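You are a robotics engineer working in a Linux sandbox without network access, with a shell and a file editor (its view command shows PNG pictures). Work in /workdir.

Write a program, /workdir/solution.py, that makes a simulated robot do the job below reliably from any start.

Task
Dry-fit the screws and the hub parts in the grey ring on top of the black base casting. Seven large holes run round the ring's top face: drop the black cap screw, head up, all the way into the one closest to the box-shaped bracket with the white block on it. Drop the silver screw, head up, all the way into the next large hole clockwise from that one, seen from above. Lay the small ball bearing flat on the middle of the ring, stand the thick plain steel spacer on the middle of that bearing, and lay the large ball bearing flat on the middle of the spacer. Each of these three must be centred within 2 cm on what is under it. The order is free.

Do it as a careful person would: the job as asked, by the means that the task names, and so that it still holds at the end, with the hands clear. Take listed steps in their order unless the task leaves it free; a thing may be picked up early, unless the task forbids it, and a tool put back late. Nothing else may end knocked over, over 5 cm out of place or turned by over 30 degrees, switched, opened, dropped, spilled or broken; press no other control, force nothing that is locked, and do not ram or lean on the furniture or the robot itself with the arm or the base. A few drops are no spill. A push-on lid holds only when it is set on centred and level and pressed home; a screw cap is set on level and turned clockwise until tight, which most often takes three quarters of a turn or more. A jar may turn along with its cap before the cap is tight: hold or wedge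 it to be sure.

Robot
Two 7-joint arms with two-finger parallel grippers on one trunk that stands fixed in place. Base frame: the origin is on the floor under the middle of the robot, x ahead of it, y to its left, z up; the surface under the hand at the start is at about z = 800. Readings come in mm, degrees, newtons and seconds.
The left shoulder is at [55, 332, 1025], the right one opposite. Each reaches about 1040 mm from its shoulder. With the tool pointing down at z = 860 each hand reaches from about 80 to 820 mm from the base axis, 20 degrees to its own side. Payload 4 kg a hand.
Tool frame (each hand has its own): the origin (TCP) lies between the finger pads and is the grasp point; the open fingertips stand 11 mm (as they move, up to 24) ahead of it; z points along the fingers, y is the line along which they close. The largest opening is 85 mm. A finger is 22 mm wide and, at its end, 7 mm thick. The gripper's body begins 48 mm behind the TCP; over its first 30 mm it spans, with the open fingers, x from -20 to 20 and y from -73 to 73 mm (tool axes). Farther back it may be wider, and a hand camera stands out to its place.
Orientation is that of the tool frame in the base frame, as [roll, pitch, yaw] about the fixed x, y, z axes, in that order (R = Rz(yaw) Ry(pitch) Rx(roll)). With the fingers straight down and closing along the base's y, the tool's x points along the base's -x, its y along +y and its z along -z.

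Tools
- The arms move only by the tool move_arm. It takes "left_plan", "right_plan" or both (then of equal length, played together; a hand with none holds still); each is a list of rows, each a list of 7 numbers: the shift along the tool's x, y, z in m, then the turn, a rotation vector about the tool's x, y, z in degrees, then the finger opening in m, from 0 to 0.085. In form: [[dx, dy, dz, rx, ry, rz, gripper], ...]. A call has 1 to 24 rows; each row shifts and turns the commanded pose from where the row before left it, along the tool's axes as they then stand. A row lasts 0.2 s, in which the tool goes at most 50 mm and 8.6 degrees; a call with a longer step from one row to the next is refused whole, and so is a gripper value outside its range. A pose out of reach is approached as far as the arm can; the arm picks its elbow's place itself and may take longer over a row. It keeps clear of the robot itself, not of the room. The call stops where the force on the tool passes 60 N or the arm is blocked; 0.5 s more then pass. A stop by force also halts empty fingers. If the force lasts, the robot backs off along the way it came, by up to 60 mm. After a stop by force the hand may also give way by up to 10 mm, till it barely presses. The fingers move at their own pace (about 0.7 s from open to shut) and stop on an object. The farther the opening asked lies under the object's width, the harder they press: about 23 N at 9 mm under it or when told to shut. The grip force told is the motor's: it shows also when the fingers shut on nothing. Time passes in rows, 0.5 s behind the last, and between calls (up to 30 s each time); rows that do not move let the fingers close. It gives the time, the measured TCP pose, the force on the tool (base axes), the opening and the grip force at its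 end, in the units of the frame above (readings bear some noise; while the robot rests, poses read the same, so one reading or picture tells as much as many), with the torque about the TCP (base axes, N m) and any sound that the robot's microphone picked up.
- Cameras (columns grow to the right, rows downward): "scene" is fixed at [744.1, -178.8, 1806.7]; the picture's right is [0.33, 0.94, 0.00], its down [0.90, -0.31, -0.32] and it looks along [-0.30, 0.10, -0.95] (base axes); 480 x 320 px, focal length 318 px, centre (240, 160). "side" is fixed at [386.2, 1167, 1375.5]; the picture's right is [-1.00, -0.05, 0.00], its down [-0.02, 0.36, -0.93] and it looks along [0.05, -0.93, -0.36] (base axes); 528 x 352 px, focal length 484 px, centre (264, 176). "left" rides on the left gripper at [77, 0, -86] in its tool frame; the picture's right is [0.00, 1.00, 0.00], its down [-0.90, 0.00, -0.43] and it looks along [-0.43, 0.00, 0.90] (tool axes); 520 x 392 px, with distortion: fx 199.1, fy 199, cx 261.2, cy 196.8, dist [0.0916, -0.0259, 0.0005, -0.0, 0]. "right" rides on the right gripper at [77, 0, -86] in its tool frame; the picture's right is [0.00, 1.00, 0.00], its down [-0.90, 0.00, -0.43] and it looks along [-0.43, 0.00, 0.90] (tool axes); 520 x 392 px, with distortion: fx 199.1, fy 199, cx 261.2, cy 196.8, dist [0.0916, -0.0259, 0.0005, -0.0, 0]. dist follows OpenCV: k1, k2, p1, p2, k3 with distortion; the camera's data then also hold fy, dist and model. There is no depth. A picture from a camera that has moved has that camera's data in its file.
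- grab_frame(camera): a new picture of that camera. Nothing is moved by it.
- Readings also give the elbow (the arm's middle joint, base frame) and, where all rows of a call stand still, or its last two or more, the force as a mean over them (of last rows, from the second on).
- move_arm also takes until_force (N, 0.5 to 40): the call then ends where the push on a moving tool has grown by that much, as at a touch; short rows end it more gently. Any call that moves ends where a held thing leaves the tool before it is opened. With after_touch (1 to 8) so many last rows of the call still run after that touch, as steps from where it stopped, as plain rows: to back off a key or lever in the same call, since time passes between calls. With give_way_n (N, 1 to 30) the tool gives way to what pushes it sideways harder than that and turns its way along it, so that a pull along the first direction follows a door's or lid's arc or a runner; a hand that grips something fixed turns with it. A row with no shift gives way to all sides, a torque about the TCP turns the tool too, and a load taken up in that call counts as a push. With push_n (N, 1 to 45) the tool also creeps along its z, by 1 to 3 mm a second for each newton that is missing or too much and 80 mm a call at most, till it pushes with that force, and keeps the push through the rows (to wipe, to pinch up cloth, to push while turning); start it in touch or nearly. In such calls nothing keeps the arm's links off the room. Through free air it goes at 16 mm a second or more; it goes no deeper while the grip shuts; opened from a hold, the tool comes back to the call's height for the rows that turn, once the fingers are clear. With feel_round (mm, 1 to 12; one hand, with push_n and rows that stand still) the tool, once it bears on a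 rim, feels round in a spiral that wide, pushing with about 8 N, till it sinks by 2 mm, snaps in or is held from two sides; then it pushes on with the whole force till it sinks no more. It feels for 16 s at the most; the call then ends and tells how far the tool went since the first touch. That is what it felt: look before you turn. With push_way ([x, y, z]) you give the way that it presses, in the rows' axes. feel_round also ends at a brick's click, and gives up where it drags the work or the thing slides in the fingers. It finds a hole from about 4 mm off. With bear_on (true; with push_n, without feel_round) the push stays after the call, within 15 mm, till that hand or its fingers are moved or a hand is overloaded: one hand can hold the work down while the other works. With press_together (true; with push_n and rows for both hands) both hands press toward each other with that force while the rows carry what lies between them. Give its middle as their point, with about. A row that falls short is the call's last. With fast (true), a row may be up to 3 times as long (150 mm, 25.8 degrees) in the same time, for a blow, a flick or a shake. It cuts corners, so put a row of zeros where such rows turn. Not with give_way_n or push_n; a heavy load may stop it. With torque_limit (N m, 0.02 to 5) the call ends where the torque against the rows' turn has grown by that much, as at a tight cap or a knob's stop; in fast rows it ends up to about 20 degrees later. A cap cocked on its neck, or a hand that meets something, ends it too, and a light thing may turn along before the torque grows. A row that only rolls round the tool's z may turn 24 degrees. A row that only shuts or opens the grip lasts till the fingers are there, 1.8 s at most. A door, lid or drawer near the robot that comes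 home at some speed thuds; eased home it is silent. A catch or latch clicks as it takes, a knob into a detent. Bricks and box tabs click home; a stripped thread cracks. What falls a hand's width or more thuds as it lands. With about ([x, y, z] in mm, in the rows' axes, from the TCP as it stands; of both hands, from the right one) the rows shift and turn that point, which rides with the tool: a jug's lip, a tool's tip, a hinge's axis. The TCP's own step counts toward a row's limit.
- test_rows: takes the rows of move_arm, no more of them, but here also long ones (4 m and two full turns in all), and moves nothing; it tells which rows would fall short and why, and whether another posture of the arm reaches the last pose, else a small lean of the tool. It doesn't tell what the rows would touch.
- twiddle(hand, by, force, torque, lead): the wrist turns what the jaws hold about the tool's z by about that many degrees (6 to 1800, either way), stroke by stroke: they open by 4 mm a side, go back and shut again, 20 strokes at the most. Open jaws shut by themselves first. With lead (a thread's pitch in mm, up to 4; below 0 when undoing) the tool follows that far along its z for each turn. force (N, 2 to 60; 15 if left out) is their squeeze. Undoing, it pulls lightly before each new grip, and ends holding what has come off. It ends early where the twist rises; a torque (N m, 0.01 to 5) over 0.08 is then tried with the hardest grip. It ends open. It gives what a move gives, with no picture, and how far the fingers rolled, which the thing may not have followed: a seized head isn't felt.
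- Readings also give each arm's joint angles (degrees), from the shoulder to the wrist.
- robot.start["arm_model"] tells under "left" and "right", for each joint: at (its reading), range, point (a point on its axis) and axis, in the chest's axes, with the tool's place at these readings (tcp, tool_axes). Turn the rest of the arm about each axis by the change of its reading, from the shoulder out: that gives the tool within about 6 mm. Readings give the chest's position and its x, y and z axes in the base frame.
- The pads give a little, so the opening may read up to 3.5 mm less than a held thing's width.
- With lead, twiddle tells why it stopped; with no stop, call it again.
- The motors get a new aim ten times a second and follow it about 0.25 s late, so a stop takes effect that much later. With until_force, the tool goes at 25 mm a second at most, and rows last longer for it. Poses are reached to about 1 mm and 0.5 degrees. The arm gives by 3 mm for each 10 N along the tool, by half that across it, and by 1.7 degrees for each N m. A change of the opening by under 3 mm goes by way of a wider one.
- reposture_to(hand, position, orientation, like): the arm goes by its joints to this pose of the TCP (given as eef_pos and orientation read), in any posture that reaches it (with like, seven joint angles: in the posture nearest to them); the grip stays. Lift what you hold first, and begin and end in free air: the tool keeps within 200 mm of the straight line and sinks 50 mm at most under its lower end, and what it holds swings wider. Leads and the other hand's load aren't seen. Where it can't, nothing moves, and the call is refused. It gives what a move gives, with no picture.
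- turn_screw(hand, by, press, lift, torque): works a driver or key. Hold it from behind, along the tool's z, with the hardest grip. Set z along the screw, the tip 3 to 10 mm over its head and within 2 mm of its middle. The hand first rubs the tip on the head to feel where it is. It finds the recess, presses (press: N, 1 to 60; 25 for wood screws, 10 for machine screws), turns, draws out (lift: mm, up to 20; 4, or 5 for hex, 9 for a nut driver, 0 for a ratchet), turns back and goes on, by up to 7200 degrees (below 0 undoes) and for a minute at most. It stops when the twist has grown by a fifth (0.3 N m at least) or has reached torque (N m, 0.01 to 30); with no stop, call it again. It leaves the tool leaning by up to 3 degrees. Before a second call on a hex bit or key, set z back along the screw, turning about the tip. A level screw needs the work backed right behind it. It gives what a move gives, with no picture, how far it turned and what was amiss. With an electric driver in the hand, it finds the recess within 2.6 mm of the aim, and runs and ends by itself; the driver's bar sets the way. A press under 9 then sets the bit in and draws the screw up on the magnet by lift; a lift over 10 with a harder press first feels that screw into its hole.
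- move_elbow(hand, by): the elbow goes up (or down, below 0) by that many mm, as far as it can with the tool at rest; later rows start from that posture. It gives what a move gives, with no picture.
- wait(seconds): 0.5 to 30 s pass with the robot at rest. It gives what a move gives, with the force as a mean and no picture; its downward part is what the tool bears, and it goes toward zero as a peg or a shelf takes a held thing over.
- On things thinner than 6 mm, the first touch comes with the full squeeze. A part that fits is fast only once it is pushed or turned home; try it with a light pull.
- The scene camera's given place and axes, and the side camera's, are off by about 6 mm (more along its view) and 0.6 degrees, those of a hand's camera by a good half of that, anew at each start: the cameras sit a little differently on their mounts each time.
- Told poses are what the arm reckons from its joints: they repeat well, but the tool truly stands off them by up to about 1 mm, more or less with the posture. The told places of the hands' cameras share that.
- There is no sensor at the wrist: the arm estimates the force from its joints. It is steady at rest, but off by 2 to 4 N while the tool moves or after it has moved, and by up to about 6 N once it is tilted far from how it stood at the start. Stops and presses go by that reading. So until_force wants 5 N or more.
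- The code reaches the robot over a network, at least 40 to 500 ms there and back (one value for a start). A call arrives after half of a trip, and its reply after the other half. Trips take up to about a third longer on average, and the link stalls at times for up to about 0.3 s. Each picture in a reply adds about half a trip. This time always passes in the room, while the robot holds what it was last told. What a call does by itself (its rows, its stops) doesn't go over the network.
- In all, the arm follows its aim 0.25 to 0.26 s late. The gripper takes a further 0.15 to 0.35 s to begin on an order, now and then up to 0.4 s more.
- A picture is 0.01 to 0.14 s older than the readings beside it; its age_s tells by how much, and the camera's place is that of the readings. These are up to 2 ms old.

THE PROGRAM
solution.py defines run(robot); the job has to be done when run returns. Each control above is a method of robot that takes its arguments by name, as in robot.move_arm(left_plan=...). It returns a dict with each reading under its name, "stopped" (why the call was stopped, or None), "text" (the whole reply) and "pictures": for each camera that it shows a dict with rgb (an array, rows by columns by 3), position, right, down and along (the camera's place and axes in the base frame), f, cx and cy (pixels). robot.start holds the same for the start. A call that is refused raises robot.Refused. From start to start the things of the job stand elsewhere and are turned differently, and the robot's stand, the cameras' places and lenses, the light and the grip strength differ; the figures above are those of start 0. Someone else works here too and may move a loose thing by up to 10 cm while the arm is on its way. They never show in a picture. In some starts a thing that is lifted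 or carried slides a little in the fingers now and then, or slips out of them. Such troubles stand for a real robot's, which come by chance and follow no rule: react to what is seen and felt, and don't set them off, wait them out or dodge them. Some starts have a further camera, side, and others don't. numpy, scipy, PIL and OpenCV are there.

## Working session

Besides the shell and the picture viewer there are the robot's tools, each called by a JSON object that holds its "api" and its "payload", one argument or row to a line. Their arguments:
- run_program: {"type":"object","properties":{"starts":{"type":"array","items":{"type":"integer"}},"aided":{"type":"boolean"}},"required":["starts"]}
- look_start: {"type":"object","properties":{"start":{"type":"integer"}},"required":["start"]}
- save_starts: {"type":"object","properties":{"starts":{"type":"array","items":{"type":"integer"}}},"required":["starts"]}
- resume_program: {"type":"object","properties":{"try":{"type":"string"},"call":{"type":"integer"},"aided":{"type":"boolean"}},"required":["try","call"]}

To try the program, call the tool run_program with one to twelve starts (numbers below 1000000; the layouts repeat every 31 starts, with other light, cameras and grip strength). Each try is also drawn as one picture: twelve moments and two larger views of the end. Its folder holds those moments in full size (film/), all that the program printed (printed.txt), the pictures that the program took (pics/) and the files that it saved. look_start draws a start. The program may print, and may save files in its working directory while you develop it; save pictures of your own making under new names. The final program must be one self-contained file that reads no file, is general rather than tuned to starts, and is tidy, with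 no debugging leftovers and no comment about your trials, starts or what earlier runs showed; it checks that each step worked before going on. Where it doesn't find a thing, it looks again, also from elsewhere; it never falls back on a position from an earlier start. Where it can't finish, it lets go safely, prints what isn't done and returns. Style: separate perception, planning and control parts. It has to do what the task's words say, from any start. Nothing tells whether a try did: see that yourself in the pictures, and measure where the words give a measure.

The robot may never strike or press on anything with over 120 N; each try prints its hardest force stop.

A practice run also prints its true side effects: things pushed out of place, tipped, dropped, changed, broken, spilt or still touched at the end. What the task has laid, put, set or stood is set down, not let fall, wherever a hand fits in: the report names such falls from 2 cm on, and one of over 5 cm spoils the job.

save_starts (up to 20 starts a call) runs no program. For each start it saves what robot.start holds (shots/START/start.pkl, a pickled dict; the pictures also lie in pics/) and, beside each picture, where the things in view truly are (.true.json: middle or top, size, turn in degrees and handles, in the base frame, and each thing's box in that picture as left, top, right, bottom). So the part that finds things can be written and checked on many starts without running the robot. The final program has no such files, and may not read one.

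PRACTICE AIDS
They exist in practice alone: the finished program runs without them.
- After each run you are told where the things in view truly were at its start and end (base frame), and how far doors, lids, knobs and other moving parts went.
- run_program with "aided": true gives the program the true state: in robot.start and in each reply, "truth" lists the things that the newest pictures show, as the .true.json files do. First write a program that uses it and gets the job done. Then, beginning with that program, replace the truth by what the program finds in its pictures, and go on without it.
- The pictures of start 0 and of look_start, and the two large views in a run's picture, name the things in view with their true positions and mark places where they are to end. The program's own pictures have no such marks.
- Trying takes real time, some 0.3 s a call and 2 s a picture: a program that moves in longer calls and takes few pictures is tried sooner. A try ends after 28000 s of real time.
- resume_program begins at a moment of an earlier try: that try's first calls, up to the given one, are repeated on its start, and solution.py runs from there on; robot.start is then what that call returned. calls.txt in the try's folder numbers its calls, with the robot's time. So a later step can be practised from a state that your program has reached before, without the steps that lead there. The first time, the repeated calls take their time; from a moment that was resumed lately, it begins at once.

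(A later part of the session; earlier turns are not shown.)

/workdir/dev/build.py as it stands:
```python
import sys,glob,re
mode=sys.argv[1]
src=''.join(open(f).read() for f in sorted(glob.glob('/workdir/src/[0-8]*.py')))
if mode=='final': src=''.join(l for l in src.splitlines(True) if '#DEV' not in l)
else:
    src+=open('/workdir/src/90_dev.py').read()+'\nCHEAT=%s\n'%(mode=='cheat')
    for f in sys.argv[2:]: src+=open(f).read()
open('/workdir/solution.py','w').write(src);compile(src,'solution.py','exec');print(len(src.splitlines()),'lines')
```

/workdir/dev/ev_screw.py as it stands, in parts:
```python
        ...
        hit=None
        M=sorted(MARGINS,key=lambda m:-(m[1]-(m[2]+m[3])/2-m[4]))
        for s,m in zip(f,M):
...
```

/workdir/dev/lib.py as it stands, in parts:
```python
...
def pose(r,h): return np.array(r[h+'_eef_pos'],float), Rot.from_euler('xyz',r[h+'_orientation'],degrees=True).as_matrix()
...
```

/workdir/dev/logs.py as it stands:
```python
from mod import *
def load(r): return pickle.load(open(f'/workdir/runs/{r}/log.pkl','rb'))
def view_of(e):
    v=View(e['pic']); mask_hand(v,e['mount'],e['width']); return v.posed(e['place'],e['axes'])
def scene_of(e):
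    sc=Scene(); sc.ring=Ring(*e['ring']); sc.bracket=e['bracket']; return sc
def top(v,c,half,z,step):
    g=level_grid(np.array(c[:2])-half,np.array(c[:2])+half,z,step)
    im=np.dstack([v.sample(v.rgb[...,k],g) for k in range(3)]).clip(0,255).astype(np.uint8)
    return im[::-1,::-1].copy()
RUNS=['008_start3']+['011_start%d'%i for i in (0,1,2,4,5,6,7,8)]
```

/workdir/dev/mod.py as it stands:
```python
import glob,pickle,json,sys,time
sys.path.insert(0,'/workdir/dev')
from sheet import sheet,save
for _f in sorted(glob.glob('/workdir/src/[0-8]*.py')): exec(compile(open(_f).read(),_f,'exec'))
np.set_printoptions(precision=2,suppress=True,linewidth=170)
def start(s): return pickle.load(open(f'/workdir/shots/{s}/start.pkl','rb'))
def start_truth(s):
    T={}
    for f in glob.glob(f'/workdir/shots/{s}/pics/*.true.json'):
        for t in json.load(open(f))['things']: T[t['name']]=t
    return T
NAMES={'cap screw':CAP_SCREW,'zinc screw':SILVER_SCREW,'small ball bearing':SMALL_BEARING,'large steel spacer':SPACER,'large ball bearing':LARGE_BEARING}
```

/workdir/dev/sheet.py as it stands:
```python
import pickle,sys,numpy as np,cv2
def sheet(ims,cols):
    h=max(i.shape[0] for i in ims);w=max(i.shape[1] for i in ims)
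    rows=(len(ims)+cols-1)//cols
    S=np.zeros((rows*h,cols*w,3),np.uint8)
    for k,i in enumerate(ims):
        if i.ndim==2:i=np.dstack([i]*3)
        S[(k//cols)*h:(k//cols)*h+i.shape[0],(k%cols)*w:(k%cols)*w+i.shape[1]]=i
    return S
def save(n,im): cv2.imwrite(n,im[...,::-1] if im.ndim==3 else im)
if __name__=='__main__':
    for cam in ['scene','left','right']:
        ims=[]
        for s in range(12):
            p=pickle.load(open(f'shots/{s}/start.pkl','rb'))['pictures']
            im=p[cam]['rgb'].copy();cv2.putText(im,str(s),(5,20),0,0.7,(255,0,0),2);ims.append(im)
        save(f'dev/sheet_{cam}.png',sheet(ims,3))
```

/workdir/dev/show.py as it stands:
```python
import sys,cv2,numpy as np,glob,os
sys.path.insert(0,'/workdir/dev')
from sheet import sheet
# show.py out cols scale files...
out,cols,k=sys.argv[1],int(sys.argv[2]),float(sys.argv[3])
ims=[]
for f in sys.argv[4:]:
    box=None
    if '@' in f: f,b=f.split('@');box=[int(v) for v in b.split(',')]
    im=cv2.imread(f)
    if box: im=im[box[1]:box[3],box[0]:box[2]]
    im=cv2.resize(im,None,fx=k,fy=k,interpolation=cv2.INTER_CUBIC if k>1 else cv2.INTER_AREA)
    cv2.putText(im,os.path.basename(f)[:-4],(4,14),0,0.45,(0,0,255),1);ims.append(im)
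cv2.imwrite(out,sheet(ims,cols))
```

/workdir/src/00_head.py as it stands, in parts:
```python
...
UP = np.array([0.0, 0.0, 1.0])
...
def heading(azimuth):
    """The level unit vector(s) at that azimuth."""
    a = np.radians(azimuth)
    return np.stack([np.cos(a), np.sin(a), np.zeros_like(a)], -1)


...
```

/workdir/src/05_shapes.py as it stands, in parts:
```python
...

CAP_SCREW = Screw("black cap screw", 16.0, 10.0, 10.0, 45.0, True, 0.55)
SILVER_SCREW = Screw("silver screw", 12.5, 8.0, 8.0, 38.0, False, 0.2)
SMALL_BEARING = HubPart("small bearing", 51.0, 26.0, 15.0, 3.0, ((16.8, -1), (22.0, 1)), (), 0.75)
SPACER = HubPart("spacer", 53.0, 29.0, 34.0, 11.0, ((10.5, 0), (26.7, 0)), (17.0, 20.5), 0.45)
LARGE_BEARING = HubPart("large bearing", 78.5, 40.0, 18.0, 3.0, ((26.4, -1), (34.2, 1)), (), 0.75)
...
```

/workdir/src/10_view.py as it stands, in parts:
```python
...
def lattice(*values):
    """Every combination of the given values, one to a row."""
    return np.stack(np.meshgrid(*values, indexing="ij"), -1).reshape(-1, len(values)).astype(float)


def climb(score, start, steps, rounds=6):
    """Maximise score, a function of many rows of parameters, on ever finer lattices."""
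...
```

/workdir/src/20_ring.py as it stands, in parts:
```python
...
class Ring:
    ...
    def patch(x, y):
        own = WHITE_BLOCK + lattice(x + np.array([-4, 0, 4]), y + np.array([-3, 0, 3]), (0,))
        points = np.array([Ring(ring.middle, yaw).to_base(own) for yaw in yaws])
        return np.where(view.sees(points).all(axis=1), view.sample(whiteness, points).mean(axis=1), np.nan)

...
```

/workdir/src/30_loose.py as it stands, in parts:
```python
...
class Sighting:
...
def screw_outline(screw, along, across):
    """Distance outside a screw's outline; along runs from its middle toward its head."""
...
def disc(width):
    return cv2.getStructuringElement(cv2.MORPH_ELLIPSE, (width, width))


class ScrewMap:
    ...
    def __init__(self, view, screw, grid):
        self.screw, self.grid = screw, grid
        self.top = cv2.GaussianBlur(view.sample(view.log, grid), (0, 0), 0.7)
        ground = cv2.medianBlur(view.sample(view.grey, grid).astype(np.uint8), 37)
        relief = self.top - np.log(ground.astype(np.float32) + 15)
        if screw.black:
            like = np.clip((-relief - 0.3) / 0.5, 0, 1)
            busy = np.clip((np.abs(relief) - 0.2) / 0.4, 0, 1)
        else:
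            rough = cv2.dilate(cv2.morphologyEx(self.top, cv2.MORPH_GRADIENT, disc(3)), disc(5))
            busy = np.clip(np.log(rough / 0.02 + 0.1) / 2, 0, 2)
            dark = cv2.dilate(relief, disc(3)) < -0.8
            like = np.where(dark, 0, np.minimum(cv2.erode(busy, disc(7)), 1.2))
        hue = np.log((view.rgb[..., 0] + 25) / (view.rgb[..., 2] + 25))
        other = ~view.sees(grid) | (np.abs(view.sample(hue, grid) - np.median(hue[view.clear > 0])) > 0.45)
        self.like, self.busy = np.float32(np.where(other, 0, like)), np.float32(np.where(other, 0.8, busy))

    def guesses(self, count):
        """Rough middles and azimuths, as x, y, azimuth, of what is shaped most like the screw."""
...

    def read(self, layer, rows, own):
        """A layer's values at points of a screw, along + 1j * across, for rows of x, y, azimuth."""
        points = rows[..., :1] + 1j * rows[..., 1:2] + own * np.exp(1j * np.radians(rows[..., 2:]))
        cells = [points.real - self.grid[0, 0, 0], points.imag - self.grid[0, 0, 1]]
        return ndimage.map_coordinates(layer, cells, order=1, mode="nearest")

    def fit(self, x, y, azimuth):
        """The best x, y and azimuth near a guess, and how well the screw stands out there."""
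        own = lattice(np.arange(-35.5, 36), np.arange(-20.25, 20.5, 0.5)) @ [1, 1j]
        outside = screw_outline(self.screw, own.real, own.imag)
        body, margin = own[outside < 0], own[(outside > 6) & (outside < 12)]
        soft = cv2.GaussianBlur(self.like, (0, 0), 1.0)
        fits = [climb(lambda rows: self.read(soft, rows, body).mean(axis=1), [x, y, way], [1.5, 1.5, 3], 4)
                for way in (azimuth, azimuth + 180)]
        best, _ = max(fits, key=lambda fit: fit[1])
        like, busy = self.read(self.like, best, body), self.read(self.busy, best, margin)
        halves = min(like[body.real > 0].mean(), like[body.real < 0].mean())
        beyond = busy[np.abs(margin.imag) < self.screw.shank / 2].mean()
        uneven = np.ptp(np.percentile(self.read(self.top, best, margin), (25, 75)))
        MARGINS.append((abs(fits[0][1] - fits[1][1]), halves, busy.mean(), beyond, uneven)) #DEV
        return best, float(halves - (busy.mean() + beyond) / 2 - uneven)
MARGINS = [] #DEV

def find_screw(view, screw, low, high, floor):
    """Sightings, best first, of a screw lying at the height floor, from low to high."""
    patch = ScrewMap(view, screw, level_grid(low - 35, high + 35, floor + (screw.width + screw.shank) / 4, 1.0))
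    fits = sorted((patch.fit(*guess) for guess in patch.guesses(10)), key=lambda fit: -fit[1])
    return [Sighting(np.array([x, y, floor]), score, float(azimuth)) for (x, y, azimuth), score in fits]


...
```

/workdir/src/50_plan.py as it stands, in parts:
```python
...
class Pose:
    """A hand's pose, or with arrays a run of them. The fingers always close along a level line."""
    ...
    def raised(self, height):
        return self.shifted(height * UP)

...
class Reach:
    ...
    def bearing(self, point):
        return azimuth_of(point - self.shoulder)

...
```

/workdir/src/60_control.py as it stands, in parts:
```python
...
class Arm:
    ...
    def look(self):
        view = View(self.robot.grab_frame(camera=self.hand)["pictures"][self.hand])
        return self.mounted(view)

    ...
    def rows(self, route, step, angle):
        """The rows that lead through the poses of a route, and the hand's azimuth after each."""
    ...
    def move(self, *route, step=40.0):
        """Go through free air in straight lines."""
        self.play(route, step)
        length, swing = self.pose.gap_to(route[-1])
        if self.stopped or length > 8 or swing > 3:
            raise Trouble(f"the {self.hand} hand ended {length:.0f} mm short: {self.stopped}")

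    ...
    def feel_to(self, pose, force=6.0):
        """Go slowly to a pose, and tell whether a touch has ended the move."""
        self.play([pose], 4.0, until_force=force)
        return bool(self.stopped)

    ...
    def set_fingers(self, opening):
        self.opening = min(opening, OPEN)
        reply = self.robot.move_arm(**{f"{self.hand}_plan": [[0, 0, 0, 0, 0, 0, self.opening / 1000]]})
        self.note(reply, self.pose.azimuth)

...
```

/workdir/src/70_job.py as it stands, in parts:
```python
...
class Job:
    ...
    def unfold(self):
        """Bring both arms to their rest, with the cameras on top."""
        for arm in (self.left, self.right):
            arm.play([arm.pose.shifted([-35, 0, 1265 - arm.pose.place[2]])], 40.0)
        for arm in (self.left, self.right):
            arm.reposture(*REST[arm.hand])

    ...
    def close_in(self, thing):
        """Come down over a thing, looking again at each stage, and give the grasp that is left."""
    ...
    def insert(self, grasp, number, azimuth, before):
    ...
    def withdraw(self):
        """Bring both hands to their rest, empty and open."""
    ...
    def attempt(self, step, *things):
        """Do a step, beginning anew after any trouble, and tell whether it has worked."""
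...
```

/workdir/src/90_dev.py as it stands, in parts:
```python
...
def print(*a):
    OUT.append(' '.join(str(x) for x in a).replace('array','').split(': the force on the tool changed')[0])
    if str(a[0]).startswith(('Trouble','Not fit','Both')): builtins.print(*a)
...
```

View /tmp/s.png

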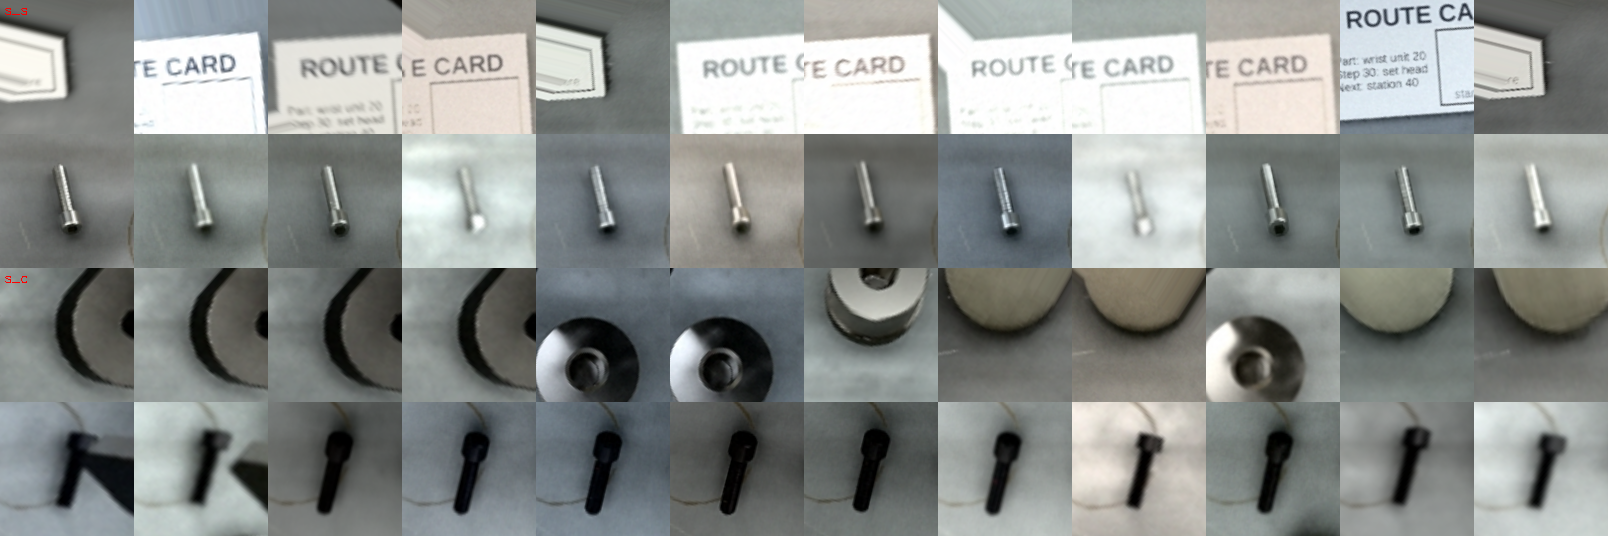

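```bash
cd /workdir && python - <<'E'
s=open('src/30_loose.py').read()
a=s.index('        like, busy = self.read(self.like'); b=s.index('MARGINS = []')
s=s[:a]+'''        like = self.read(self.like, best, body)
        cover = min(like[body.real > 0].mean(), like[body.real < 0].mean(), 1.0)
        if not self.screw.black:
            cover = min(cover, self.glint(best) / 0.06)
        clutter = np.clip((self.read(self.busy, best, margin) - 0.7) / 0.4, 0, 1).mean()
        MARGINS.append((abs(fits[0][1] - fits[1][1]), cover, clutter, self.glint(best), cover - 3 * clutter)) #DEV
        return best, float(cover - 3 * clutter)

    def glint(self, row):
        """How much lighter than both its sides a line along the shank is."""
        along = np.arange(2, self.screw.length - self.screw.head) - self.screw.length / 2
        profile = np.median(self.read(self.top, row, along[:, None] + 1j * np.arange(-6, 7)), axis=0)
        return max(profile[k] - max(profile[:k].min(), profile[k + 1:].min()) for k in range(4, 9))
'''+s[b:]
s=s.replace("np.where(other, 0.8, busy)","np.where(other, 1, busy)")
open('src/30_loose.py','w').write(s)
s=open('dev/ev_screw.py').read().replace("-(m[1]-(m[2]+m[3])/2-m[4])","-m[-1]")
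open('dev/ev_screw.py','w').write(s)
E
python dev/ev_screw.py s > /tmp/o1 & python dev/ev_screw.py c > /tmp/o2; wait; cat /tmp/o1 /tmp/o2 | sed 's/array//g' | awk '/^true/{t++; if(t>8) next} /^per/{t=0} {print}'; python dev/show.py /tmp/s.png 1 1 /tmp/s_s.png /tmp/s_c.png
```

```text
per picture 1.248210567274904 153 true scores [0.78 0.82 0.83 0.84 0.86 0.87 0.87 0.88 0.94 0.95 0.97 0.97 0.98 0.99 0.99 0.99 0.99 1.   1.   1.   1.   1.   1.   1.   1.   1.   1.  ]
true 0.78 011_start2 2 px 1.45 (([-1.94,  0.62]), 192, ([0.03, 0.78, 0.  , 0.1 , 0.78]), 0)
true 0.82 011_start5 4 px 0.88 (([1.31, 0.69]), 194, ([0.03, 1.  , 0.06, 0.58, 0.82]), 1)
true 0.83 008_start3 4 px 0.83 (([1.75, 0.81]), 193, ([0.02, 1.  , 0.06, 0.62, 0.83]), 0)
true 0.84 011_start7 4 px 0.88 (([2.56, 1.38]), 193, ([0.04, 1.  , 0.05, 0.41, 0.84]), 0)
true 0.86 011_start8 4 px 0.84 (([1.38, 1.  ]), 192, ([0.05, 1.  , 0.05, 0.59, 0.86]), 0)
true 0.87 011_start4 4 px 0.86 (([1.25, 1.19]), 192, ([0.03, 1.  , 0.04, 0.51, 0.87]), 0)
true 0.87 011_start6 4 px 0.85 (([2.56, 1.56]), 192, ([0.04, 1.  , 0.04, 0.61, 0.87]), 0)
true 0.88 011_start4 2 px 1.47 (([0.25, 0.62]), 194, ([0.03, 0.88, 0.  , 0.08, 0.88]), 0)
false 0.61 011_start1 20 [504.5  291.75] px 1.31 [0.   0.97 0.12 0.19 0.61]
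false 0.61 011_start1 28 [506.81 273.75] px 1.37 [0.02 1.   0.13 0.17 0.61]
false 0.61 011_start7 27 [505.75 321.38] px 0.94 [0.01 0.96 0.12 0.15 0.61]
false 0.60 011_start5 15 [507.38 221.75] px 1.42 [0.03 0.95 0.11 0.15 0.6 ]
false 0.60 011_start5 27 [506.12 221.75] px 1.29 [0.   1.   0.13 0.15 0.6 ]
false 0.60 011_start0 9 [559.88 322.88] px 1.34 [0.   1.   0.13 0.26 0.6 ]
false 0.60 011_start5 3 [507.56 222.31] px 1.26 [0.01 1.   0.13 0.13 0.6 ]
false 0.59 011_start5 16 [505.19 222.12] px 1.34 [0.01 1.   0.14 0.15 0.59]
false 0.58 011_start5 2 [506.81 221.56] px 1.42 [0.01 0.94 0.12 0.16 0.58]
false 0.58 011_start7 4 [505.   340.19] px 0.91 [0.   0.92 0.11 0.13 0.58]
false 0.57 011_start5 27 [504.44 239.12] px 1.30 [0.01 1.   0.14 0.15 0.57]
false 0.57 011_start6 2 [559.19 274.31] px 1.29 [0.02 0.96 0.13 0.12 0.57]
per picture 1.3268803225623236 153 true scores [-0.58  0.16  0.87  0.88  0.9   0.92  0.94  0.94  0.95  0.95  0.95  0.95  0.95  0.96  0.96  0.96  0.96  0.97  0.97  0.97  0.97  0.97  0.98  0.98  0.98  0.98  0.98  0.98
  0.98  0.98  0.98  0.98  0.99  0.99  0.99  0.99  0.99  0.99  0.99  1.    1.    1.    1.    1.    1.  ]
true -0.58 011_start5 2 px 1.59 (([-2.31, -0.81]), 172, ([ 0.02,  0.06,  0.21, -0.03, -0.58]), 7)
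true 0.16 011_start4 2 px 1.58 (([ 1.  , -0.94]), 350, ([ 0.03,  0.68,  0.17, -0.22,  0.16]), 1)
true 0.87 011_start2 2 px 1.56 (([-1.88, -0.94]), 345, ([ 0.06,  0.87,  0.  , -0.29,  0.87]), 0)
true 0.88 011_start7 2 px 1.54 (([-1.56, -1.62]), 346, ([ 0.07,  0.88,  0.  , -0.1 ,  0.88]), 0)
true 0.90 011_start6 2 px 1.48 (([1., 0.]), 345, ([ 0.07,  0.9 ,  0.  , -0.12,  0.9 ]), 0)
true 0.92 011_start2 11 px 1.21 (([-2.44,  1.81]), 346, ([ 0.07,  0.92,  0.  , -0.06,  0.92]), 0)
true 0.94 011_start4 9 px 1.19 (([-1.  , -0.38]), 346, ([ 0.06,  0.94,  0.  , -0.05,  0.94]), 0)
true 0.94 011_start0 2 px 1.45 (([-0.44, -0.38]), 346, ([0.08, 0.94, 0.  , 0.01, 0.94]), 0)
false 0.78 011_start5 20 [ 194.44 -397.5 ] px 1.30 [0.02 0.95 0.06 0.02 0.78]
false 0.75 011_start5 26 [193.   33.5] px 1.32 [0.   1.   0.08 0.01 0.75]
false 0.74 011_start5 24 [192.44   9.12] px 1.31 [0.   0.99 0.08 0.03 0.74]
false 0.72 011_start5 31 [194.62 378.44] px 1.27 [0.02 0.88 0.06 0.   0.72]
false 0.71 011_start5 24 [191.56  28.88] px 1.31 [0.04 0.99 0.09 0.02 0.71]
false 0.70 011_start5 27 [192.44  85.38] px 1.31 [0.03 0.99 0.1  0.02 0.7 ]
false 0.67 011_start5 26 [191.19  93.31] px 1.34 [0.03 0.92 0.08 0.01 0.67]
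false 0.67 011_start5 27 [191.38 125.12] px 1.33 [0.03 0.93 0.09 0.01 0.67]
false 0.66 011_start6 18 [ 198.81 -376.62] px 1.28 [ 0.08  0.66  0.   -0.    0.66]
false 0.65 011_start4 22 [193.   127.38] px 0.94 [0.02 0.92 0.09 0.02 0.65]
false 0.65 011_start8 25 [196.62 371.5 ] px 1.32 [0.01 0.8  0.05 0.02 0.65]
false 0.64 011_start5 16 [195.75 367.38] px 1.35 [0.01 0.78 0.05 0.01 0.64]
```

View /tmp/s.png

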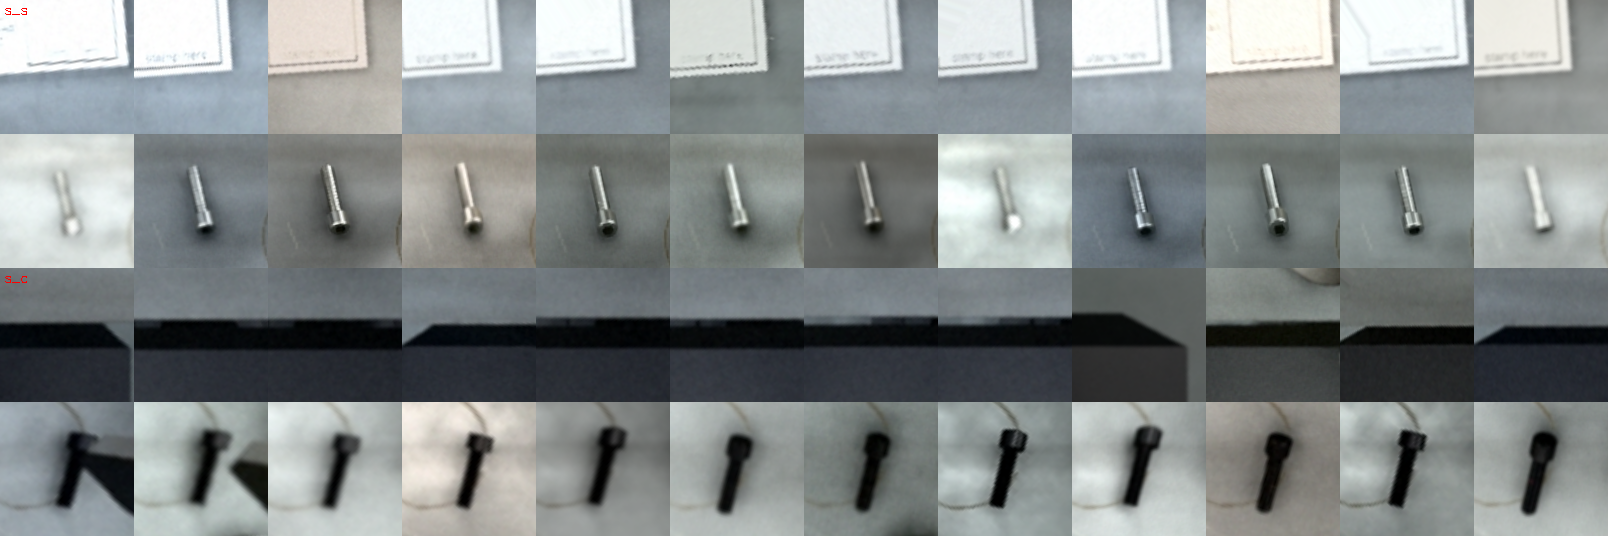

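```bash
cd /workdir && python - <<'E'
s=open('src/30_loose.py').read()
s=s.replace('''            dark = cv2.dilate(relief, disc(3)) < -0.8
            like = np.where(dark, 0, np.minimum(cv2.erode(busy, disc(7)), 1.2))
''','''            like = np.minimum(cv2.erode(busy, disc(7)), 1.2)
''')
s=s.replace('''        self.screw, self.grid = screw, grid
''','''        self.screw, self.grid, self.camera = screw, grid, view.place
''')
a=s.index('    def read(self'); b=s.index('MARGINS = []')
s=s[:a]+'''    def read(self, layer, rows, own, heights=0.0):
        """A layer's values at points of a screw, along + 1j * across, for rows of x, y, azimuth."""
        points = rows[..., :1] + 1j * rows[..., 1:2] + own * np.exp(1j * np.radians(rows[..., 2:]))
        corner = self.grid[0, 0]
        points = points + (points - complex(*self.camera[:2])) * heights / (self.camera[2] - corner[2])
        return ndimage.map_coordinates(layer, [points.real - corner[0], points.imag - corner[1]],
                                       order=1, mode="nearest")

    def align(self, x, y, azimuth):
        """The x, y and azimuth near a guess at which the screw's body covers most of what is like it."""
        body = lattice(np.arange(-23.5, 24), *[np.arange(-7.5, 8)] * 2)
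        body = body[np.abs(screw_outline(self.screw, body[:, 0], np.hypot(*body.T[1:])) + 0.5) < 0.6]
        soft = cv2.GaussianBlur(self.like, (0, 0), 1.0)

        def cover(rows):
            return self.read(soft, rows, body[:, :2] @ [1, 1j], body[:, 2]).mean(axis=1)

        fits = [climb(cover, [x, y, way], [1.5, 1.5, 3], rounds=4) for way in (azimuth, azimuth + 180)]
        self.margin = abs(fits[0][1] - fits[1][1]) #DEV
        return max(fits, key=lambda fit: fit[1])[0]

    def score(self, row):
        """How well the screw stands out from plain bench at that x, y and azimuth."""
        own = lattice(np.arange(-35.5, 36), np.arange(-20.5, 21)) @ [1, 1j]
        outside = screw_outline(self.screw, own.real, own.imag)
        body, margin = outside < 0, (outside > 7) & (outside < 13)
        top, like, busy = (self.read(layer, row, own) for layer in (self.top, self.like, self.busy))
        cover = min(like[body & (own.real > 0)].mean(), like[body & (own.real < 0)].mean(), 1.0)
        if not self.screw.black:
            lightness = 1 + np.median(top[body]) - np.median(top[margin])
            cover = min(cover, self.glint(row) / 0.06, 2 * lightness)
        clutter = np.clip((busy[margin] - 0.7) / 0.4, 0, 1).mean()
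        uneven = max(np.ptp(np.percentile(top[margin], (20, 80))) - 0.2, 0)
        MARGINS.append((self.margin, cover, clutter, uneven, cover - 2.5 * clutter - 1.5 * uneven)) #DEV
        return float(cover - 2.5 * clutter - 1.5 * uneven)

    def glint(self, row):
        """How much lighter than both its sides a line along the shank is."""
        along = np.arange(2, self.screw.length - self.screw.head) - self.screw.length / 2
        profile = np.median(self.read(self.top, row, along[:, None] + 1j * np.arange(-6, 7)), axis=0)
        return max(profile[k] - max(profile[:k].min(), profile[k + 1:].min()) for k in range(4, 9))
'''+s[b:]
s=s.replace('''    fits = sorted((patch.fit(*guess) for guess in patch.guesses(10)), key=lambda fit: -fit[1])
    return [Sighting(np.array([x, y, floor]), score, float(azimuth)) for (x, y, azimuth), score in fits]
''','''    rows = [patch.align(*guess) for guess in patch.guesses(6)]
    return sorted((Sighting(np.append(row[:2], floor), patch.score(row), float(row[2])) for row in rows),
                  key=lambda sighting: -sighting.score)
''')
open('src/30_loose.py','w').write(s)
E
python dev/ev_screw.py s > /tmp/o1 & python dev/ev_screw.py c > /tmp/o2; wait; cat /tmp/o1 /tmp/o2 | sed 's/array//g' | awk '/^true/{t++; if(t>14) next} /^false/{f++; if(f>5) next} /^per/{t=0;f=0} {print}'; python dev/show.py /tmp/s.png 1 1 /tmp/s_s.png /tmp/s_c.png
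```

```text
per picture 1.5568881502338485 153 true scores [0.77 0.87 0.97 0.97 0.97 0.98 0.98 0.98 0.99 0.99 0.99 1.   1.   1.   1.   1.   1.   1.   1.   1.   1.   1.   1.   1.   1.   1.   1.  ]
true 0.77 011_start2 2 px 1.45 (([-1.38,  0.62]), 192, ([0.  , 0.77, 0.  , 0.  , 0.77]), 0)
true 0.87 011_start4 2 px 1.47 (([1.  , 0.62]), 194, ([0.03, 0.87, 0.  , 0.  , 0.87]), 0)
true 0.97 011_start2 3 px 1.21 (([-0.75,  1.56]), 195, ([0.  , 0.97, 0.  , 0.  , 0.97]), 0)
true 0.97 011_start6 4 px 0.85 (([-1.  ,  0.81]), 191, ([0.  , 1.  , 0.01, 0.  , 0.97]), 0)
true 0.97 008_start3 4 px 0.83 (([-1.38, -0.06]), 193, ([0.03, 1.  , 0.  , 0.01, 0.97]), 0)
true 0.98 011_start4 4 px 0.86 (([-1.19,  0.62]), 192, ([0.04, 1.  , 0.01, 0.  , 0.98]), 0)
true 0.98 011_start5 4 px 0.88 (([-2.25, -0.25]), 193, ([0.  , 1.  , 0.01, 0.  , 0.98]), 0)
true 0.98 011_start7 4 px 0.88 (([-1.  ,  0.62]), 193, ([0.  , 1.  , 0.01, 0.  , 0.98]), 0)
true 0.99 011_start0 4 px 0.84 (([-1.12, -0.44]), 193, ([0.  , 1.  , 0.  , 0.  , 0.99]), 0)
true 0.99 011_start8 4 px 0.84 (([-2.25,  0.25]), 192, ([0.  , 1.  , 0.  , 0.  , 0.99]), 0)
true 0.99 011_start1 4 px 0.87 (([-3.38, -1.19]), 192, ([0.02, 1.  , 0.  , 0.  , 0.99]), 0)
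true 1.00 011_start8 2 px 1.37 (([0.25, 2.81]), 192, ([0., 1., 0., 0., 1.]), 0)
true 1.00 008_start3 2 px 1.40 (([-1.  , -0.44]), 193, ([0.02, 1.  , 0.  , 0.  , 1.  ]), 0)
true 1.00 011_start1 2 px 1.42 (([-2.06,  2.44]), 193, ([0.02, 1.  , 0.  , 0.  , 1.  ]), 0)
false 0.65 011_start7 27 [505.38 321.94] px 0.94 [0.01 0.96 0.11 0.02 0.65]
false 0.55 011_start7 27 [504.06 338.75] px 0.95 [0.01 0.93 0.12 0.05 0.55]
false 0.48 011_start7 26 [505.   326.62] px 1.29 [0.03 0.77 0.11 0.   0.48]
false 0.47 011_start2 24 [501.56 292.75] px 1.37 [0.02 0.57 0.04 0.   0.47]
false 0.46 011_start7 2 [506.25 340.25] px 1.36 [0.01 0.76 0.09 0.05 0.46]
per picture 1.829626451130786 153 true scores [-1.    0.19  0.77  0.82  0.83  0.84  0.85  0.86  0.86  0.88  0.9   0.9   0.9   0.9   0.91  0.92  0.92  0.94  0.94  0.94  0.95  0.95  0.95  0.95  0.95  0.95  0.96  0.96
  0.96  0.96  0.96  0.97  0.97  0.97  0.98  0.98  0.98  0.98  0.98  0.98  0.99  0.99  0.99  0.99  0.99]
true -1.00 011_start5 2 px 1.59 None
true 0.19 011_start4 2 px 1.58 (([ 0.06, -1.5 ]), 346, ([0.01, 0.64, 0.18, 0.  , 0.19]), 1)
true 0.77 011_start6 10 px 0.85 (([-1.25,  0.75]), 346, ([0.02, 0.97, 0.  , 0.13, 0.77]), 0)
true 0.82 011_start1 10 px 0.87 (([-1.75,  0.56]), 346, ([0.  , 0.99, 0.  , 0.11, 0.82]), 0)
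true 0.83 011_start8 14 px 0.86 (([-0.5 ,  0.75]), 346, ([0.02, 0.99, 0.  , 0.1 , 0.83]), 0)
true 0.84 008_start3 10 px 0.83 (([-1.75,  0.19]), 346, ([0.01, 0.99, 0.  , 0.1 , 0.84]), 0)
true 0.85 011_start2 2 px 1.56 (([-2.81, -0.75]), 345, ([0.02, 0.85, 0.  , 0.  , 0.85]), 0)
true 0.86 011_start5 10 px 0.88 (([-1.38, -0.75]), 347, ([0.02, 0.97, 0.  , 0.07, 0.86]), 0)
true 0.86 011_start7 2 px 1.54 (([-2.5 , -1.44]), 346, ([0.  , 0.86, 0.  , 0.  , 0.86]), 0)
true 0.88 011_start2 12 px 0.88 (([-2.12,  1.81]), 346, ([0.08, 0.95, 0.  , 0.05, 0.88]), 0)
true 0.90 011_start5 4 px 0.75 (([0.06, 0.38]), 343, ([0.  , 0.99, 0.  , 0.06, 0.9 ]), 0)
true 0.90 011_start6 4 px 0.70 (([0.06, 0.  ]), 343, ([0.07, 0.99, 0.  , 0.06, 0.9 ]), 0)
true 0.90 008_start3 4 px 0.71 (([-0.12,  0.38]), 342, ([0.  , 1.  , 0.  , 0.06, 0.9 ]), 0)
true 0.90 011_start6 2 px 1.48 (([0.44, 0.19]), 345, ([0.17, 0.9 , 0.  , 0.  , 0.9 ]), 0)
false 0.39 011_start8 2 [505.12  47.  ] px 1.55 [0.23 0.74 0.04 0.17 0.39]
false 0.35 011_start8 24 [505.31  47.19] px 1.55 [0.   0.74 0.04 0.19 0.35]
false 0.35 011_start8 37 [505.44  46.44] px 1.55 [0.04 0.75 0.04 0.2  0.35]
false 0.34 011_start8 19 [505.25  46.44] px 1.56 [0.21 0.74 0.04 0.21 0.34]
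false 0.31 011_start7 26 [647.38 142.62] px 1.26 [0.   0.67 0.1  0.08 0.31]
```

```bash
cd /workdir && sed -i 's/45.0, True, 0.55)/45.0, True, 0.6)/; s/38.0, False, 0.2)/38.0, False, 0.68)/' src/05_shapes.py && cat dev/lib.py | head -60; grep -l "tilt 9" runs/*/dev.txt; cat > /tmp/a.py <<'E'
import sys; sys.path.insert(0,'/workdir/dev')
from logs import *
ims=[]
for r in RUNS:
    for i,e in enumerate(load(r)):
        T=e['truth'].get('large steel spacer')
        if T and T.get('tilt',0)>20: print(r,i,T)
e=load('008_start3')
for i,x in enumerate(e): print(i,x['hand'],x['who'][-3:-1],x['tcp'],round(x['az']),round(x['tilt']))
print(e[2]['truth']['large steel spacer'])
E
python /tmp/a.py
```

```text
import numpy as np, cv2, pickle
from scipy.spatial.transform import Rotation as Rot
def pose(r,h): return np.array(r[h+'_eef_pos'],float), Rot.from_euler('xyz',r[h+'_orientation'],degrees=True).as_matrix()
DOWN=np.diag([-1.,1,-1])
def Rz(a): return Rot.from_euler('z',a,degrees=True).as_matrix()
def Ry(a): return Rot.from_euler('y',a,degrees=True).as_matrix()
def Rx(a): return Rot.from_euler('x',a,degrees=True).as_matrix()
class Arm:
    def __init__(s,robot,h):
        s.r=robot;s.h=h;s.last=robot.start;s.p,s.R=pose(robot.start,h);s.g=min(85,robot.start[h+'_width'])
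    def rows(s,p,R,g,step=45,ang=8):
        rv=Rot.from_matrix(s.R.T@R).as_rotvec(degrees=True)
        n=int(max(1,np.ceil(np.linalg.norm(p-s.p)/step),np.ceil(np.linalg.norm(rv)/ang)))
        out=[];Rc=s.R
        for i in range(n):
            out.append([*(Rc.T@(p-s.p)/n/1000),*(rv/n),g/1000]);Rc=Rc@Rot.from_rotvec(rv/n,degrees=True).as_matrix()
        return [[float(v) for v in r] for r in out]
    def go(s,p=None,R=None,g=None,step=45,ang=8,**kw):
        p=s.p if p is None else np.array(p,float);R=s.R if R is None else R;g=s.g if g is None else g
        rows=s.rows(p,R,g,step,ang);s.g=g
        for i in range(0,len(rows),24):
            r=s.r.move_arm(**{s.h+'_plan':rows[i:i+24]},**kw)
            if r['stopped']:break
        s.last=r;pm,Rm=pose(r,s.h)
        e=np.linalg.norm(pm-p);a=np.degrees(Rot.from_matrix(Rm.T@R).magnitude())
        print(s.h,'go',p.round(1),'->',pm,'err %.1f %.1f'%(e,a),r['stopped'],r[s.h+'_ft_force'],r[s.h+'_width'],r[s.h+'_joint angles'],list(r['pictures']),r['time'])
        s.p,s.R=pm,Rm
        if r["stopped"] or e>3 or a>2: print(r["text"].split("chest axes")[1][60:], [l for l in r["text"].split(chr(10)) if "reach" in l])
        return r
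import numpy as np
from scipy.spatial.transform import Rotation as Rot
def rotm(a,t):
    K=np.array([[0,-a[2],a[1]],[a[2],0,-a[0]],[-a[1],a[0],0]]);return np.eye(3)+np.sin(t)*K+(1-np.cos(t))*K@K
class Kin:
    def __init__(s,start,h):
        m=start['arm_model'][h];o=np.array(start['chest position']);A=np.array(start['chest axes']).T
        s.at=np.array(m['at']);s.lo,s.hi=np.array(m['range']).T
        s.pt=np.array(m['point'])@A.T+o;s.ax=np.array(m['axis'])@A.T;s.ax/=np.linalg.norm(s.ax,axis=1)[:,None]
        s.tcp=A@m['tcp']+o;s.R=A@np.array(m['tool_axes']).T
    def fk(s,q):
        R=np.eye(3);t=np.zeros(3);P=[];X=[]
        for p,a,d in zip(s.pt,s.ax,np.radians(np.array(q)-s.at)):
            P.append(R@p+t);X.append(R@a);M=rotm(a,d);t=t+R@(p-M@p);R=R@M
        return R@s.tcp+t,R@s.R,np.array(P),np.array(X)
    def ik(s,p,R,q,pref=None,n=60):
        q=np.array(q,float)
        for i in range(n):
            p0,R0,P,X=s.fk(q);e=np.r_[(p-p0)/300,Rot.from_matrix(R@R0.T).as_rotvec()]
            J=np.r_[np.cross(X,p0-P).T/300,X.T];Ji=J.T@np.linalg.inv(J@J.T+1e-3*np.eye(6))
            d=Ji@e
            if pref is not None and i<n-10:
                z=np.zeros(7);z[2]=-0.3*np.radians(q[2]-pref);d+=z-Ji@J@z
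            d*=min(1,0.4/np.abs(d).max());q=np.clip(q+np.degrees(d),s.lo,s.hi)
        return q,np.linalg.norm(e)*300
np.set_printoptions(precision=1,suppress=True,linewidth=150)
def ori(az,tilt,roll=0):
    return Rz(az)@Ry(-tilt)@np.diag([1.,-1,-1])@Rz(roll)
def repost(A,K,p,R,pref=0):
    p=np.array(p,float);sg=1 if A.h=='right' else -1
    w=p-R[:,2]*310;az=np.degrees(np.arctan2(w[1]+330*sg,w[0]-60))
0 right ['attempt', 'survey_casting'] [ 399.9 -280.  1259.2] 15 50
1 right ['attempt', 'survey_casting'] [ 602.7 -214.4 1206.2] 12 50
2 right ['search', 'glance'] [ 459.9  120.8 1000.7] 48 12
3 right ['close_in', 'glance'] [516.4 145.2 936.8] 197 0
4 right ['close_in', 'glance'] [519.4 146.3 866.3] 193 0
5 left ['attempt', 'fit_screw'] [ 633.   -50.1 1107.1] -90 65
6 right ['insert', 'line_up'] [ 614.2 -139.4 1181.3] 0 86
7 left ['line_up', 'watch'] [ 633.   -50.1 1107.1] -90 65
8 left ['fit_screw', 'watch'] [ 633.   -50.1 1107.1] -90 65
9 right ['close_in', 'glance'] [515.3  46.2 936.3] -18 0
10 right ['close_in', 'glance'] [513.2  46.9 866.4] -14 0
11 left ['attempt', 'fit_screw'] [ 597.2  -48.7 1105. ] -90 65
12 right ['insert', 'line_up'] [ 580.9 -195.7 1185.2] -15 85
13 left ['line_up', 'watch'] [ 597.2  -48.7 1105. ] -90 65
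14 right ['insert', 'line_up'] [ 582.9 -195.9 1186.3] -15 85
15 left ['line_up', 'watch'] [ 597.2  -48.7 1105. ] -90 65
16 left ['fit_screw', 'watch'] [ 597.2  -48.7 1105. ] -90 65
17 right ['close_in', 'glance'] [305.7 -69.5 937. ] -24 30
18 right ['close_in', 'glance'] [308.2 -66.5 867. ] -24 30
19 right ['fit_part', 'spot_part'] [ 663.5 -200.3 1203.2] 12 30
20 right ['fit_part', 'spot_part'] [ 661.6 -200.5 1200.1] 12 30
21 right ['close_in', 'glance'] [330.5 138.1 945. ] 60 30
22 right ['close_in', 'glance'] [332.9 132.5 875.2] 59 30
23 right ['fit_part', 'spot_part'] [ 664.2 -200.5 1224. ] 12 30
24 right ['fit_part', 'spot_part'] [ 662.2 -201.  1223.2] 12 30
25 right ['close_in', 'glance'] [416.7 345.9 932.2] 62 30
26 right ['close_in', 'glance'] [411.9 344.1 859.5] 63 30
27 right ['fit_part', 'spot_part'] [ 665.8 -201.3 1245. ] 12 30
28 right ['fit_part', 'spot_part'] [ 664.2 -200.1 1242.7] 12 30
{'name': 'large steel spacer', 'centre': [338.0, 140.0, 817.0], 'size': [58.0, 58.0, 34.0], 'yaw': 113.0, 'tilt': 0, 'foot_top_z': [800.0, 834.0]}
```

```bash
cd /workdir && cat > /tmp/exp.py <<'E'

def work(self):
    self.unfold(); self.attempt(self.survey_casting); self.withdraw()
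    arm, scene = self.right, self.scene
    self.undone=[SPACER,SMALL_BEARING,LARGE_BEARING]
    g=self.close_in(SPACER); foot=scene.loose[SPACER].foot; az=g.pose.azimuth
    def glance(): arm.look()
    def turn_over(mid, zend):
        p=Pose(mid-3*heading(az)+3*UP,az,54.0)
        arm.move(p.raised(60)); glance(); arm.feel_to(p); arm.set_fingers(0); arm.move(p.raised(60))
        q=Pose(np.append(mid[:2],zend+3)+3*heading(az),az,-36.0)
        arm.move(q.raised(60)); arm.move(q.raised(12)); arm.feel_to(q.raised(-6)); arm.set_fingers(62); arm.set_fingers(85)
        arm.move(q.raised(40)); glance(); arm.move(q.raised(110)); glance()
        mid=np.array(TRUTH['large steel spacer']['centre'])
        for da,t,h,d in ((0,0,110,0),(0,30,110,0),(0,30,45,0),(-50,30,110,0),(-90,12,180,60),(-30,12,180,-90),(40,12,180,70)):
            arm.move(Pose(mid+h*UP+d*heading(90.),az+da,float(t))); glance()
        arm.move(Pose(mid+130*UP,az,20.))
        return mid
    az=arm.reach.bearing(foot)+70
    arm.move(Pose(foot+130*UP,az,20.))
    mid=turn_over(foot+17*UP, 828)
    turn_over(mid, 817)
Job.work=work
E
python dev/build.py dev /tmp/exp.py; python - <<'E'
import sys; sys.path.insert(0,'/workdir/dev')
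from mod import *
for s in range(31):
    T=start_truth(s); print(s,*[ [int(v) for v in T[n]['centre'][:2]] if n in T else None for n in ('gear ring face','small ball bearing','large steel spacer','large ball bearing')])
E
```

```text
1384 linesTraceback (most recent call last):
  File "<stdin>", line 4, in <module>
KeyError: 'centre'
```

```bash
cd /workdir && tail -5 solution.py && python - <<'E'
import sys; sys.path.insert(0,'/workdir/dev')
from mod import *
for s in range(31):
    T=start_truth(s); print(s,*[ [int(v) for v in T[n]['centre'][:2]] if n in T else None for n in ('base casting','small ball bearing','large steel spacer','large ball bearing')])
E
```

```text
    az=arm.reach.bearing(foot)+70
    arm.move(Pose(foot+130*UP,az,20.))
    mid=turn_over(foot+17*UP, 828)
    turn_over(mid, 817)
Job.work=work
0 [717, -150] [403, -136] [460, 141] [339, 301]
1 [667, -200] [350, 3] [235, -47] [367, 319]
2 [667, -200] [335, -14] [239, -8] [268, 140]
3 [667, -200] [315, -70] [338, 140] [415, 347]
4 [667, -250] [432, -27] [254, 97] [440, 242]
5 [667, -250] [288, -321] [273, 7] [277, 249]
6 [717, -200] [296, -167] [342, 236] [400, 15]
7 [667, -150] [406, -134] [395, 78] [422, 216]
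8 [667, -150] [375, -113] [331, 258] [363, 384]
9 [717, -150] [302, -62] [346, 76] [301, 418]
10 [717, -250] [352, 44] [446, -10] [412, 138]
11 [717, -200] [463, 15] [327, 131] [398, 372]
12 [667, -200] [285, -131] [281, 120] [265, 396]
13 [667, -200] [366, -335] [413, -170] [341, 405]
14 [667, -200] [344, -63] [382, -153] [351, 27]
15 [667, -150] [423, -187] [255, 180] [311, 463]
16 [667, -250] [314, -320] [250, -129] [404, 255]
17 [667, -200] [404, -34] [403, 104] [271, 29]
18 [667, -200] [426, -165] [369, 2] [349, 183]
19 [667, -200] [265, -82] [278, 112] [370, 170]
20 [667, -200] [390, 112] [287, 124] [419, 230]
21 [667, -150] [333, -79] [274, 308] [395, 173]
22 [667, -150] [283, -45] [232, 245] [427, 191]
23 [717, -150] [403, -167] [328, 258] [422, 205]
24 [667, -200] [246, 1] [343, -26] [284, 270]
25 [717, -200] [285, -6] [351, 184] [316, 291]
26 [667, -200] [286, -247] [274, -20] [438, 191]
27 [667, -250] [401, -170] [411, 36] [319, 165]
28 [667, -200] [296, -202] [245, 79] [371, 260]
29 [717, -250] [319, -316] [389, -184] [441, 339]
30 [667, -200] [382, -294] [230, 218] [432, 257]
```

{"api": "run_program", "payload": {
  "starts": [3,6,7],
  "aided": true
}}

```text
start 3: the program ran to its end; ended at 54 s after 29 calls; force stops 0; side effects: spacer is still touched; picture: runs/014_start3/film.png
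truly, at the start (base frame, mm): cap screw middle [498.0, 51.0, 806.0], turned -90.0 degrees; front ring hole top [600.0, -200.0, 1108.0], turned -90.0 degrees; zinc screw middle [532.0, 150.0, 805.0], turned -90.0 degrees; front left ring hole top [635.0, -139.0, 1108.0], turned -90.0 degrees; small ball bearing middle [315.0, -70.0, 807.0], turned 43.0 degrees; gear ring face top [670.0, -200.0, 1134.0], turned -90.0 degrees; large steel spacer middle [338.0, 140.0, 817.0], turned 113.0 degrees; large ball bearing middle [415.0, 347.0, 809.0], turned -148.0 degrees; route card middle [540.0, 320.0, 801.0], turned -86.0 degrees; base casting middle [667.0, -200.0, 967.0], turned -90.0 degrees; oil bottle cap middle [720.0, 190.0, 1003.0], turned -90.0 degrees; pin tray middle [493.0, 550.0, 812.0], turned -90.0 degrees; pre-inked stamp middle [700.0, 350.0, 834.0], turned -90.0 degrees; oil bottle middle [720.0, 190.0, 904.0], turned -90.0 degrees
truly, at the end (base frame, mm): cap screw middle [498.0, 51.0, 806.0], turned -90.0 degrees; front ring hole top [600.0, -200.0, 1108.0], turned -90.0 degrees; zinc screw middle [532.0, 150.0, 805.0], turned -90.0 degrees; front left ring hole top [635.0, -139.0, 1108.0], turned -90.0 degrees; small ball bearing middle [315.0, -70.0, 807.0], turned 43.0 degrees; gear ring face top [670.0, -200.0, 1134.0], turned -90.0 degrees; large steel spacer middle [338.0, 140.0, 817.0], turned 113.0 degrees; large ball bearing middle [415.0, 347.0, 809.0], turned -148.0 degrees; route card middle [540.0, 320.0, 801.0], turned -86.0 degrees; oil bottle middle [720.0, 190.0, 904.0], turned -90.0 degrees; oil bottle cap middle [720.0, 190.0, 1003.0], turned -90.0 degrees; pre-inked stamp middle [700.0, 350.0, 834.0], turned -90.0 degrees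; pin tray middle [493.0, 550.0, 812.0], turned -90.0 degrees
Trouble: the right hand ended 11 mm short: None.
Not fitted: spacer, small bearing, large bearing

start 6: the program ran to its end; ended at 152 s after 89 calls; force stops 0; side effects: spacer tipped; picture: runs/014_start6/film.png
truly, at the start (base frame, mm): cap screw middle [548.0, 51.0, 806.0], turned -90.0 degrees; front ring hole top [650.0, -200.0, 1108.0], turned -90.0 degrees; zinc screw middle [582.0, 150.0, 805.0], turned -90.0 degrees; front left ring hole top [685.0, -139.0, 1108.0], turned -90.0 degrees; small ball bearing middle [296.0, -167.0, 807.0], turned -151.0 degrees; gear ring face top [720.0, -200.0, 1134.0], turned -90.0 degrees; large steel spacer middle [342.0, 236.0, 817.0], turned -65.0 degrees; large ball bearing middle [400.0, 15.0, 809.0], turned -172.0 degrees; route card middle [590.0, 320.0, 801.0], turned -86.0 degrees; base casting middle [717.0, -200.0, 967.0], turned -90.0 degrees; pin tray middle [543.0, 550.0, 812.0], turned -90.0 degrees; oil bottle cap middle [770.0, 190.0, 1003.0], turned -90.0 degrees
truly, at the end (base frame, mm): 
Not fitted: spacer, small bearing, large bearing

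start 7: the program ran to its end; ended at 42 s after 23 calls; force stops 0; side effects: base is still touched; picture: runs/014_start7/film.png
truly, at the start (base frame, mm): cap screw middle [498.0, 101.0, 806.0], turned -90.0 degrees; front ring hole top [600.0, -150.0, 1108.0], turned -90.0 degrees; zinc screw middle [532.0, 200.0, 805.0], turned -90.0 degrees; front left ring hole top [635.0, -89.0, 1108.0], turned -90.0 degrees; small ball bearing middle [406.0, -134.0, 807.0], turned -154.0 degrees; gear ring face top [670.0, -150.0, 1134.0], turned -90.0 degrees; large steel spacer middle [395.0, 78.0, 817.0], turned -85.0 degrees; large ball bearing middle [422.0, 216.0, 809.0], turned 129.0 degrees; route card middle [540.0, 370.0, 801.0], turned -86.0 degrees; oil bottle cap middle [720.0, 240.0, 1003.0], turned -90.0 degrees; base casting middle [667.0, -150.0, 967.0], turned -90.0 degrees; pin tray middle [493.0, 600.0, 812.0], turned -90.0 degrees; oil bottle middle [720.0, 240.0, 904.0], turned -90.0 degrees; pre-inked stamp middle [700.0, 400.0, 834.0], turned -90.0 degrees
truly, at the end (base frame, mm): cap screw middle [498.0, 101.0, 806.0], turned -90.0 degrees; front ring hole top [600.0, -150.0, 1108.0], turned -90.0 degrees; zinc screw middle [532.0, 200.0, 805.0], turned -90.0 degrees; front left ring hole top [635.0, -89.0, 1108.0], turned -90.0 degrees; small ball bearing middle [406.0, -134.0, 807.0], turned -154.0 degrees; gear ring face top [670.0, -150.0, 1134.0], turned -90.0 degrees; large steel spacer middle [395.0, 78.0, 817.0], turned -85.0 degrees; large ball bearing middle [422.0, 216.0, 809.0], turned 129.0 degrees; route card middle [540.0, 370.0, 801.0], turned -86.0 degrees; base casting middle [667.0, -150.0, 967.0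], turned -90.0 degrees; oil bottle middle [720.0, 240.0, 904.0], turned -90.0 degrees; oil bottle cap middle [720.0, 240.0, 1003.0], turned -90.0 degrees
Trouble: the right hand ended 10 mm short: stopped in row 5 (right hand): the arm was blocked (forearm on something outside); the commanded pose is now the measured one.
Not fitted: spacer, small bearing, large bearing
```

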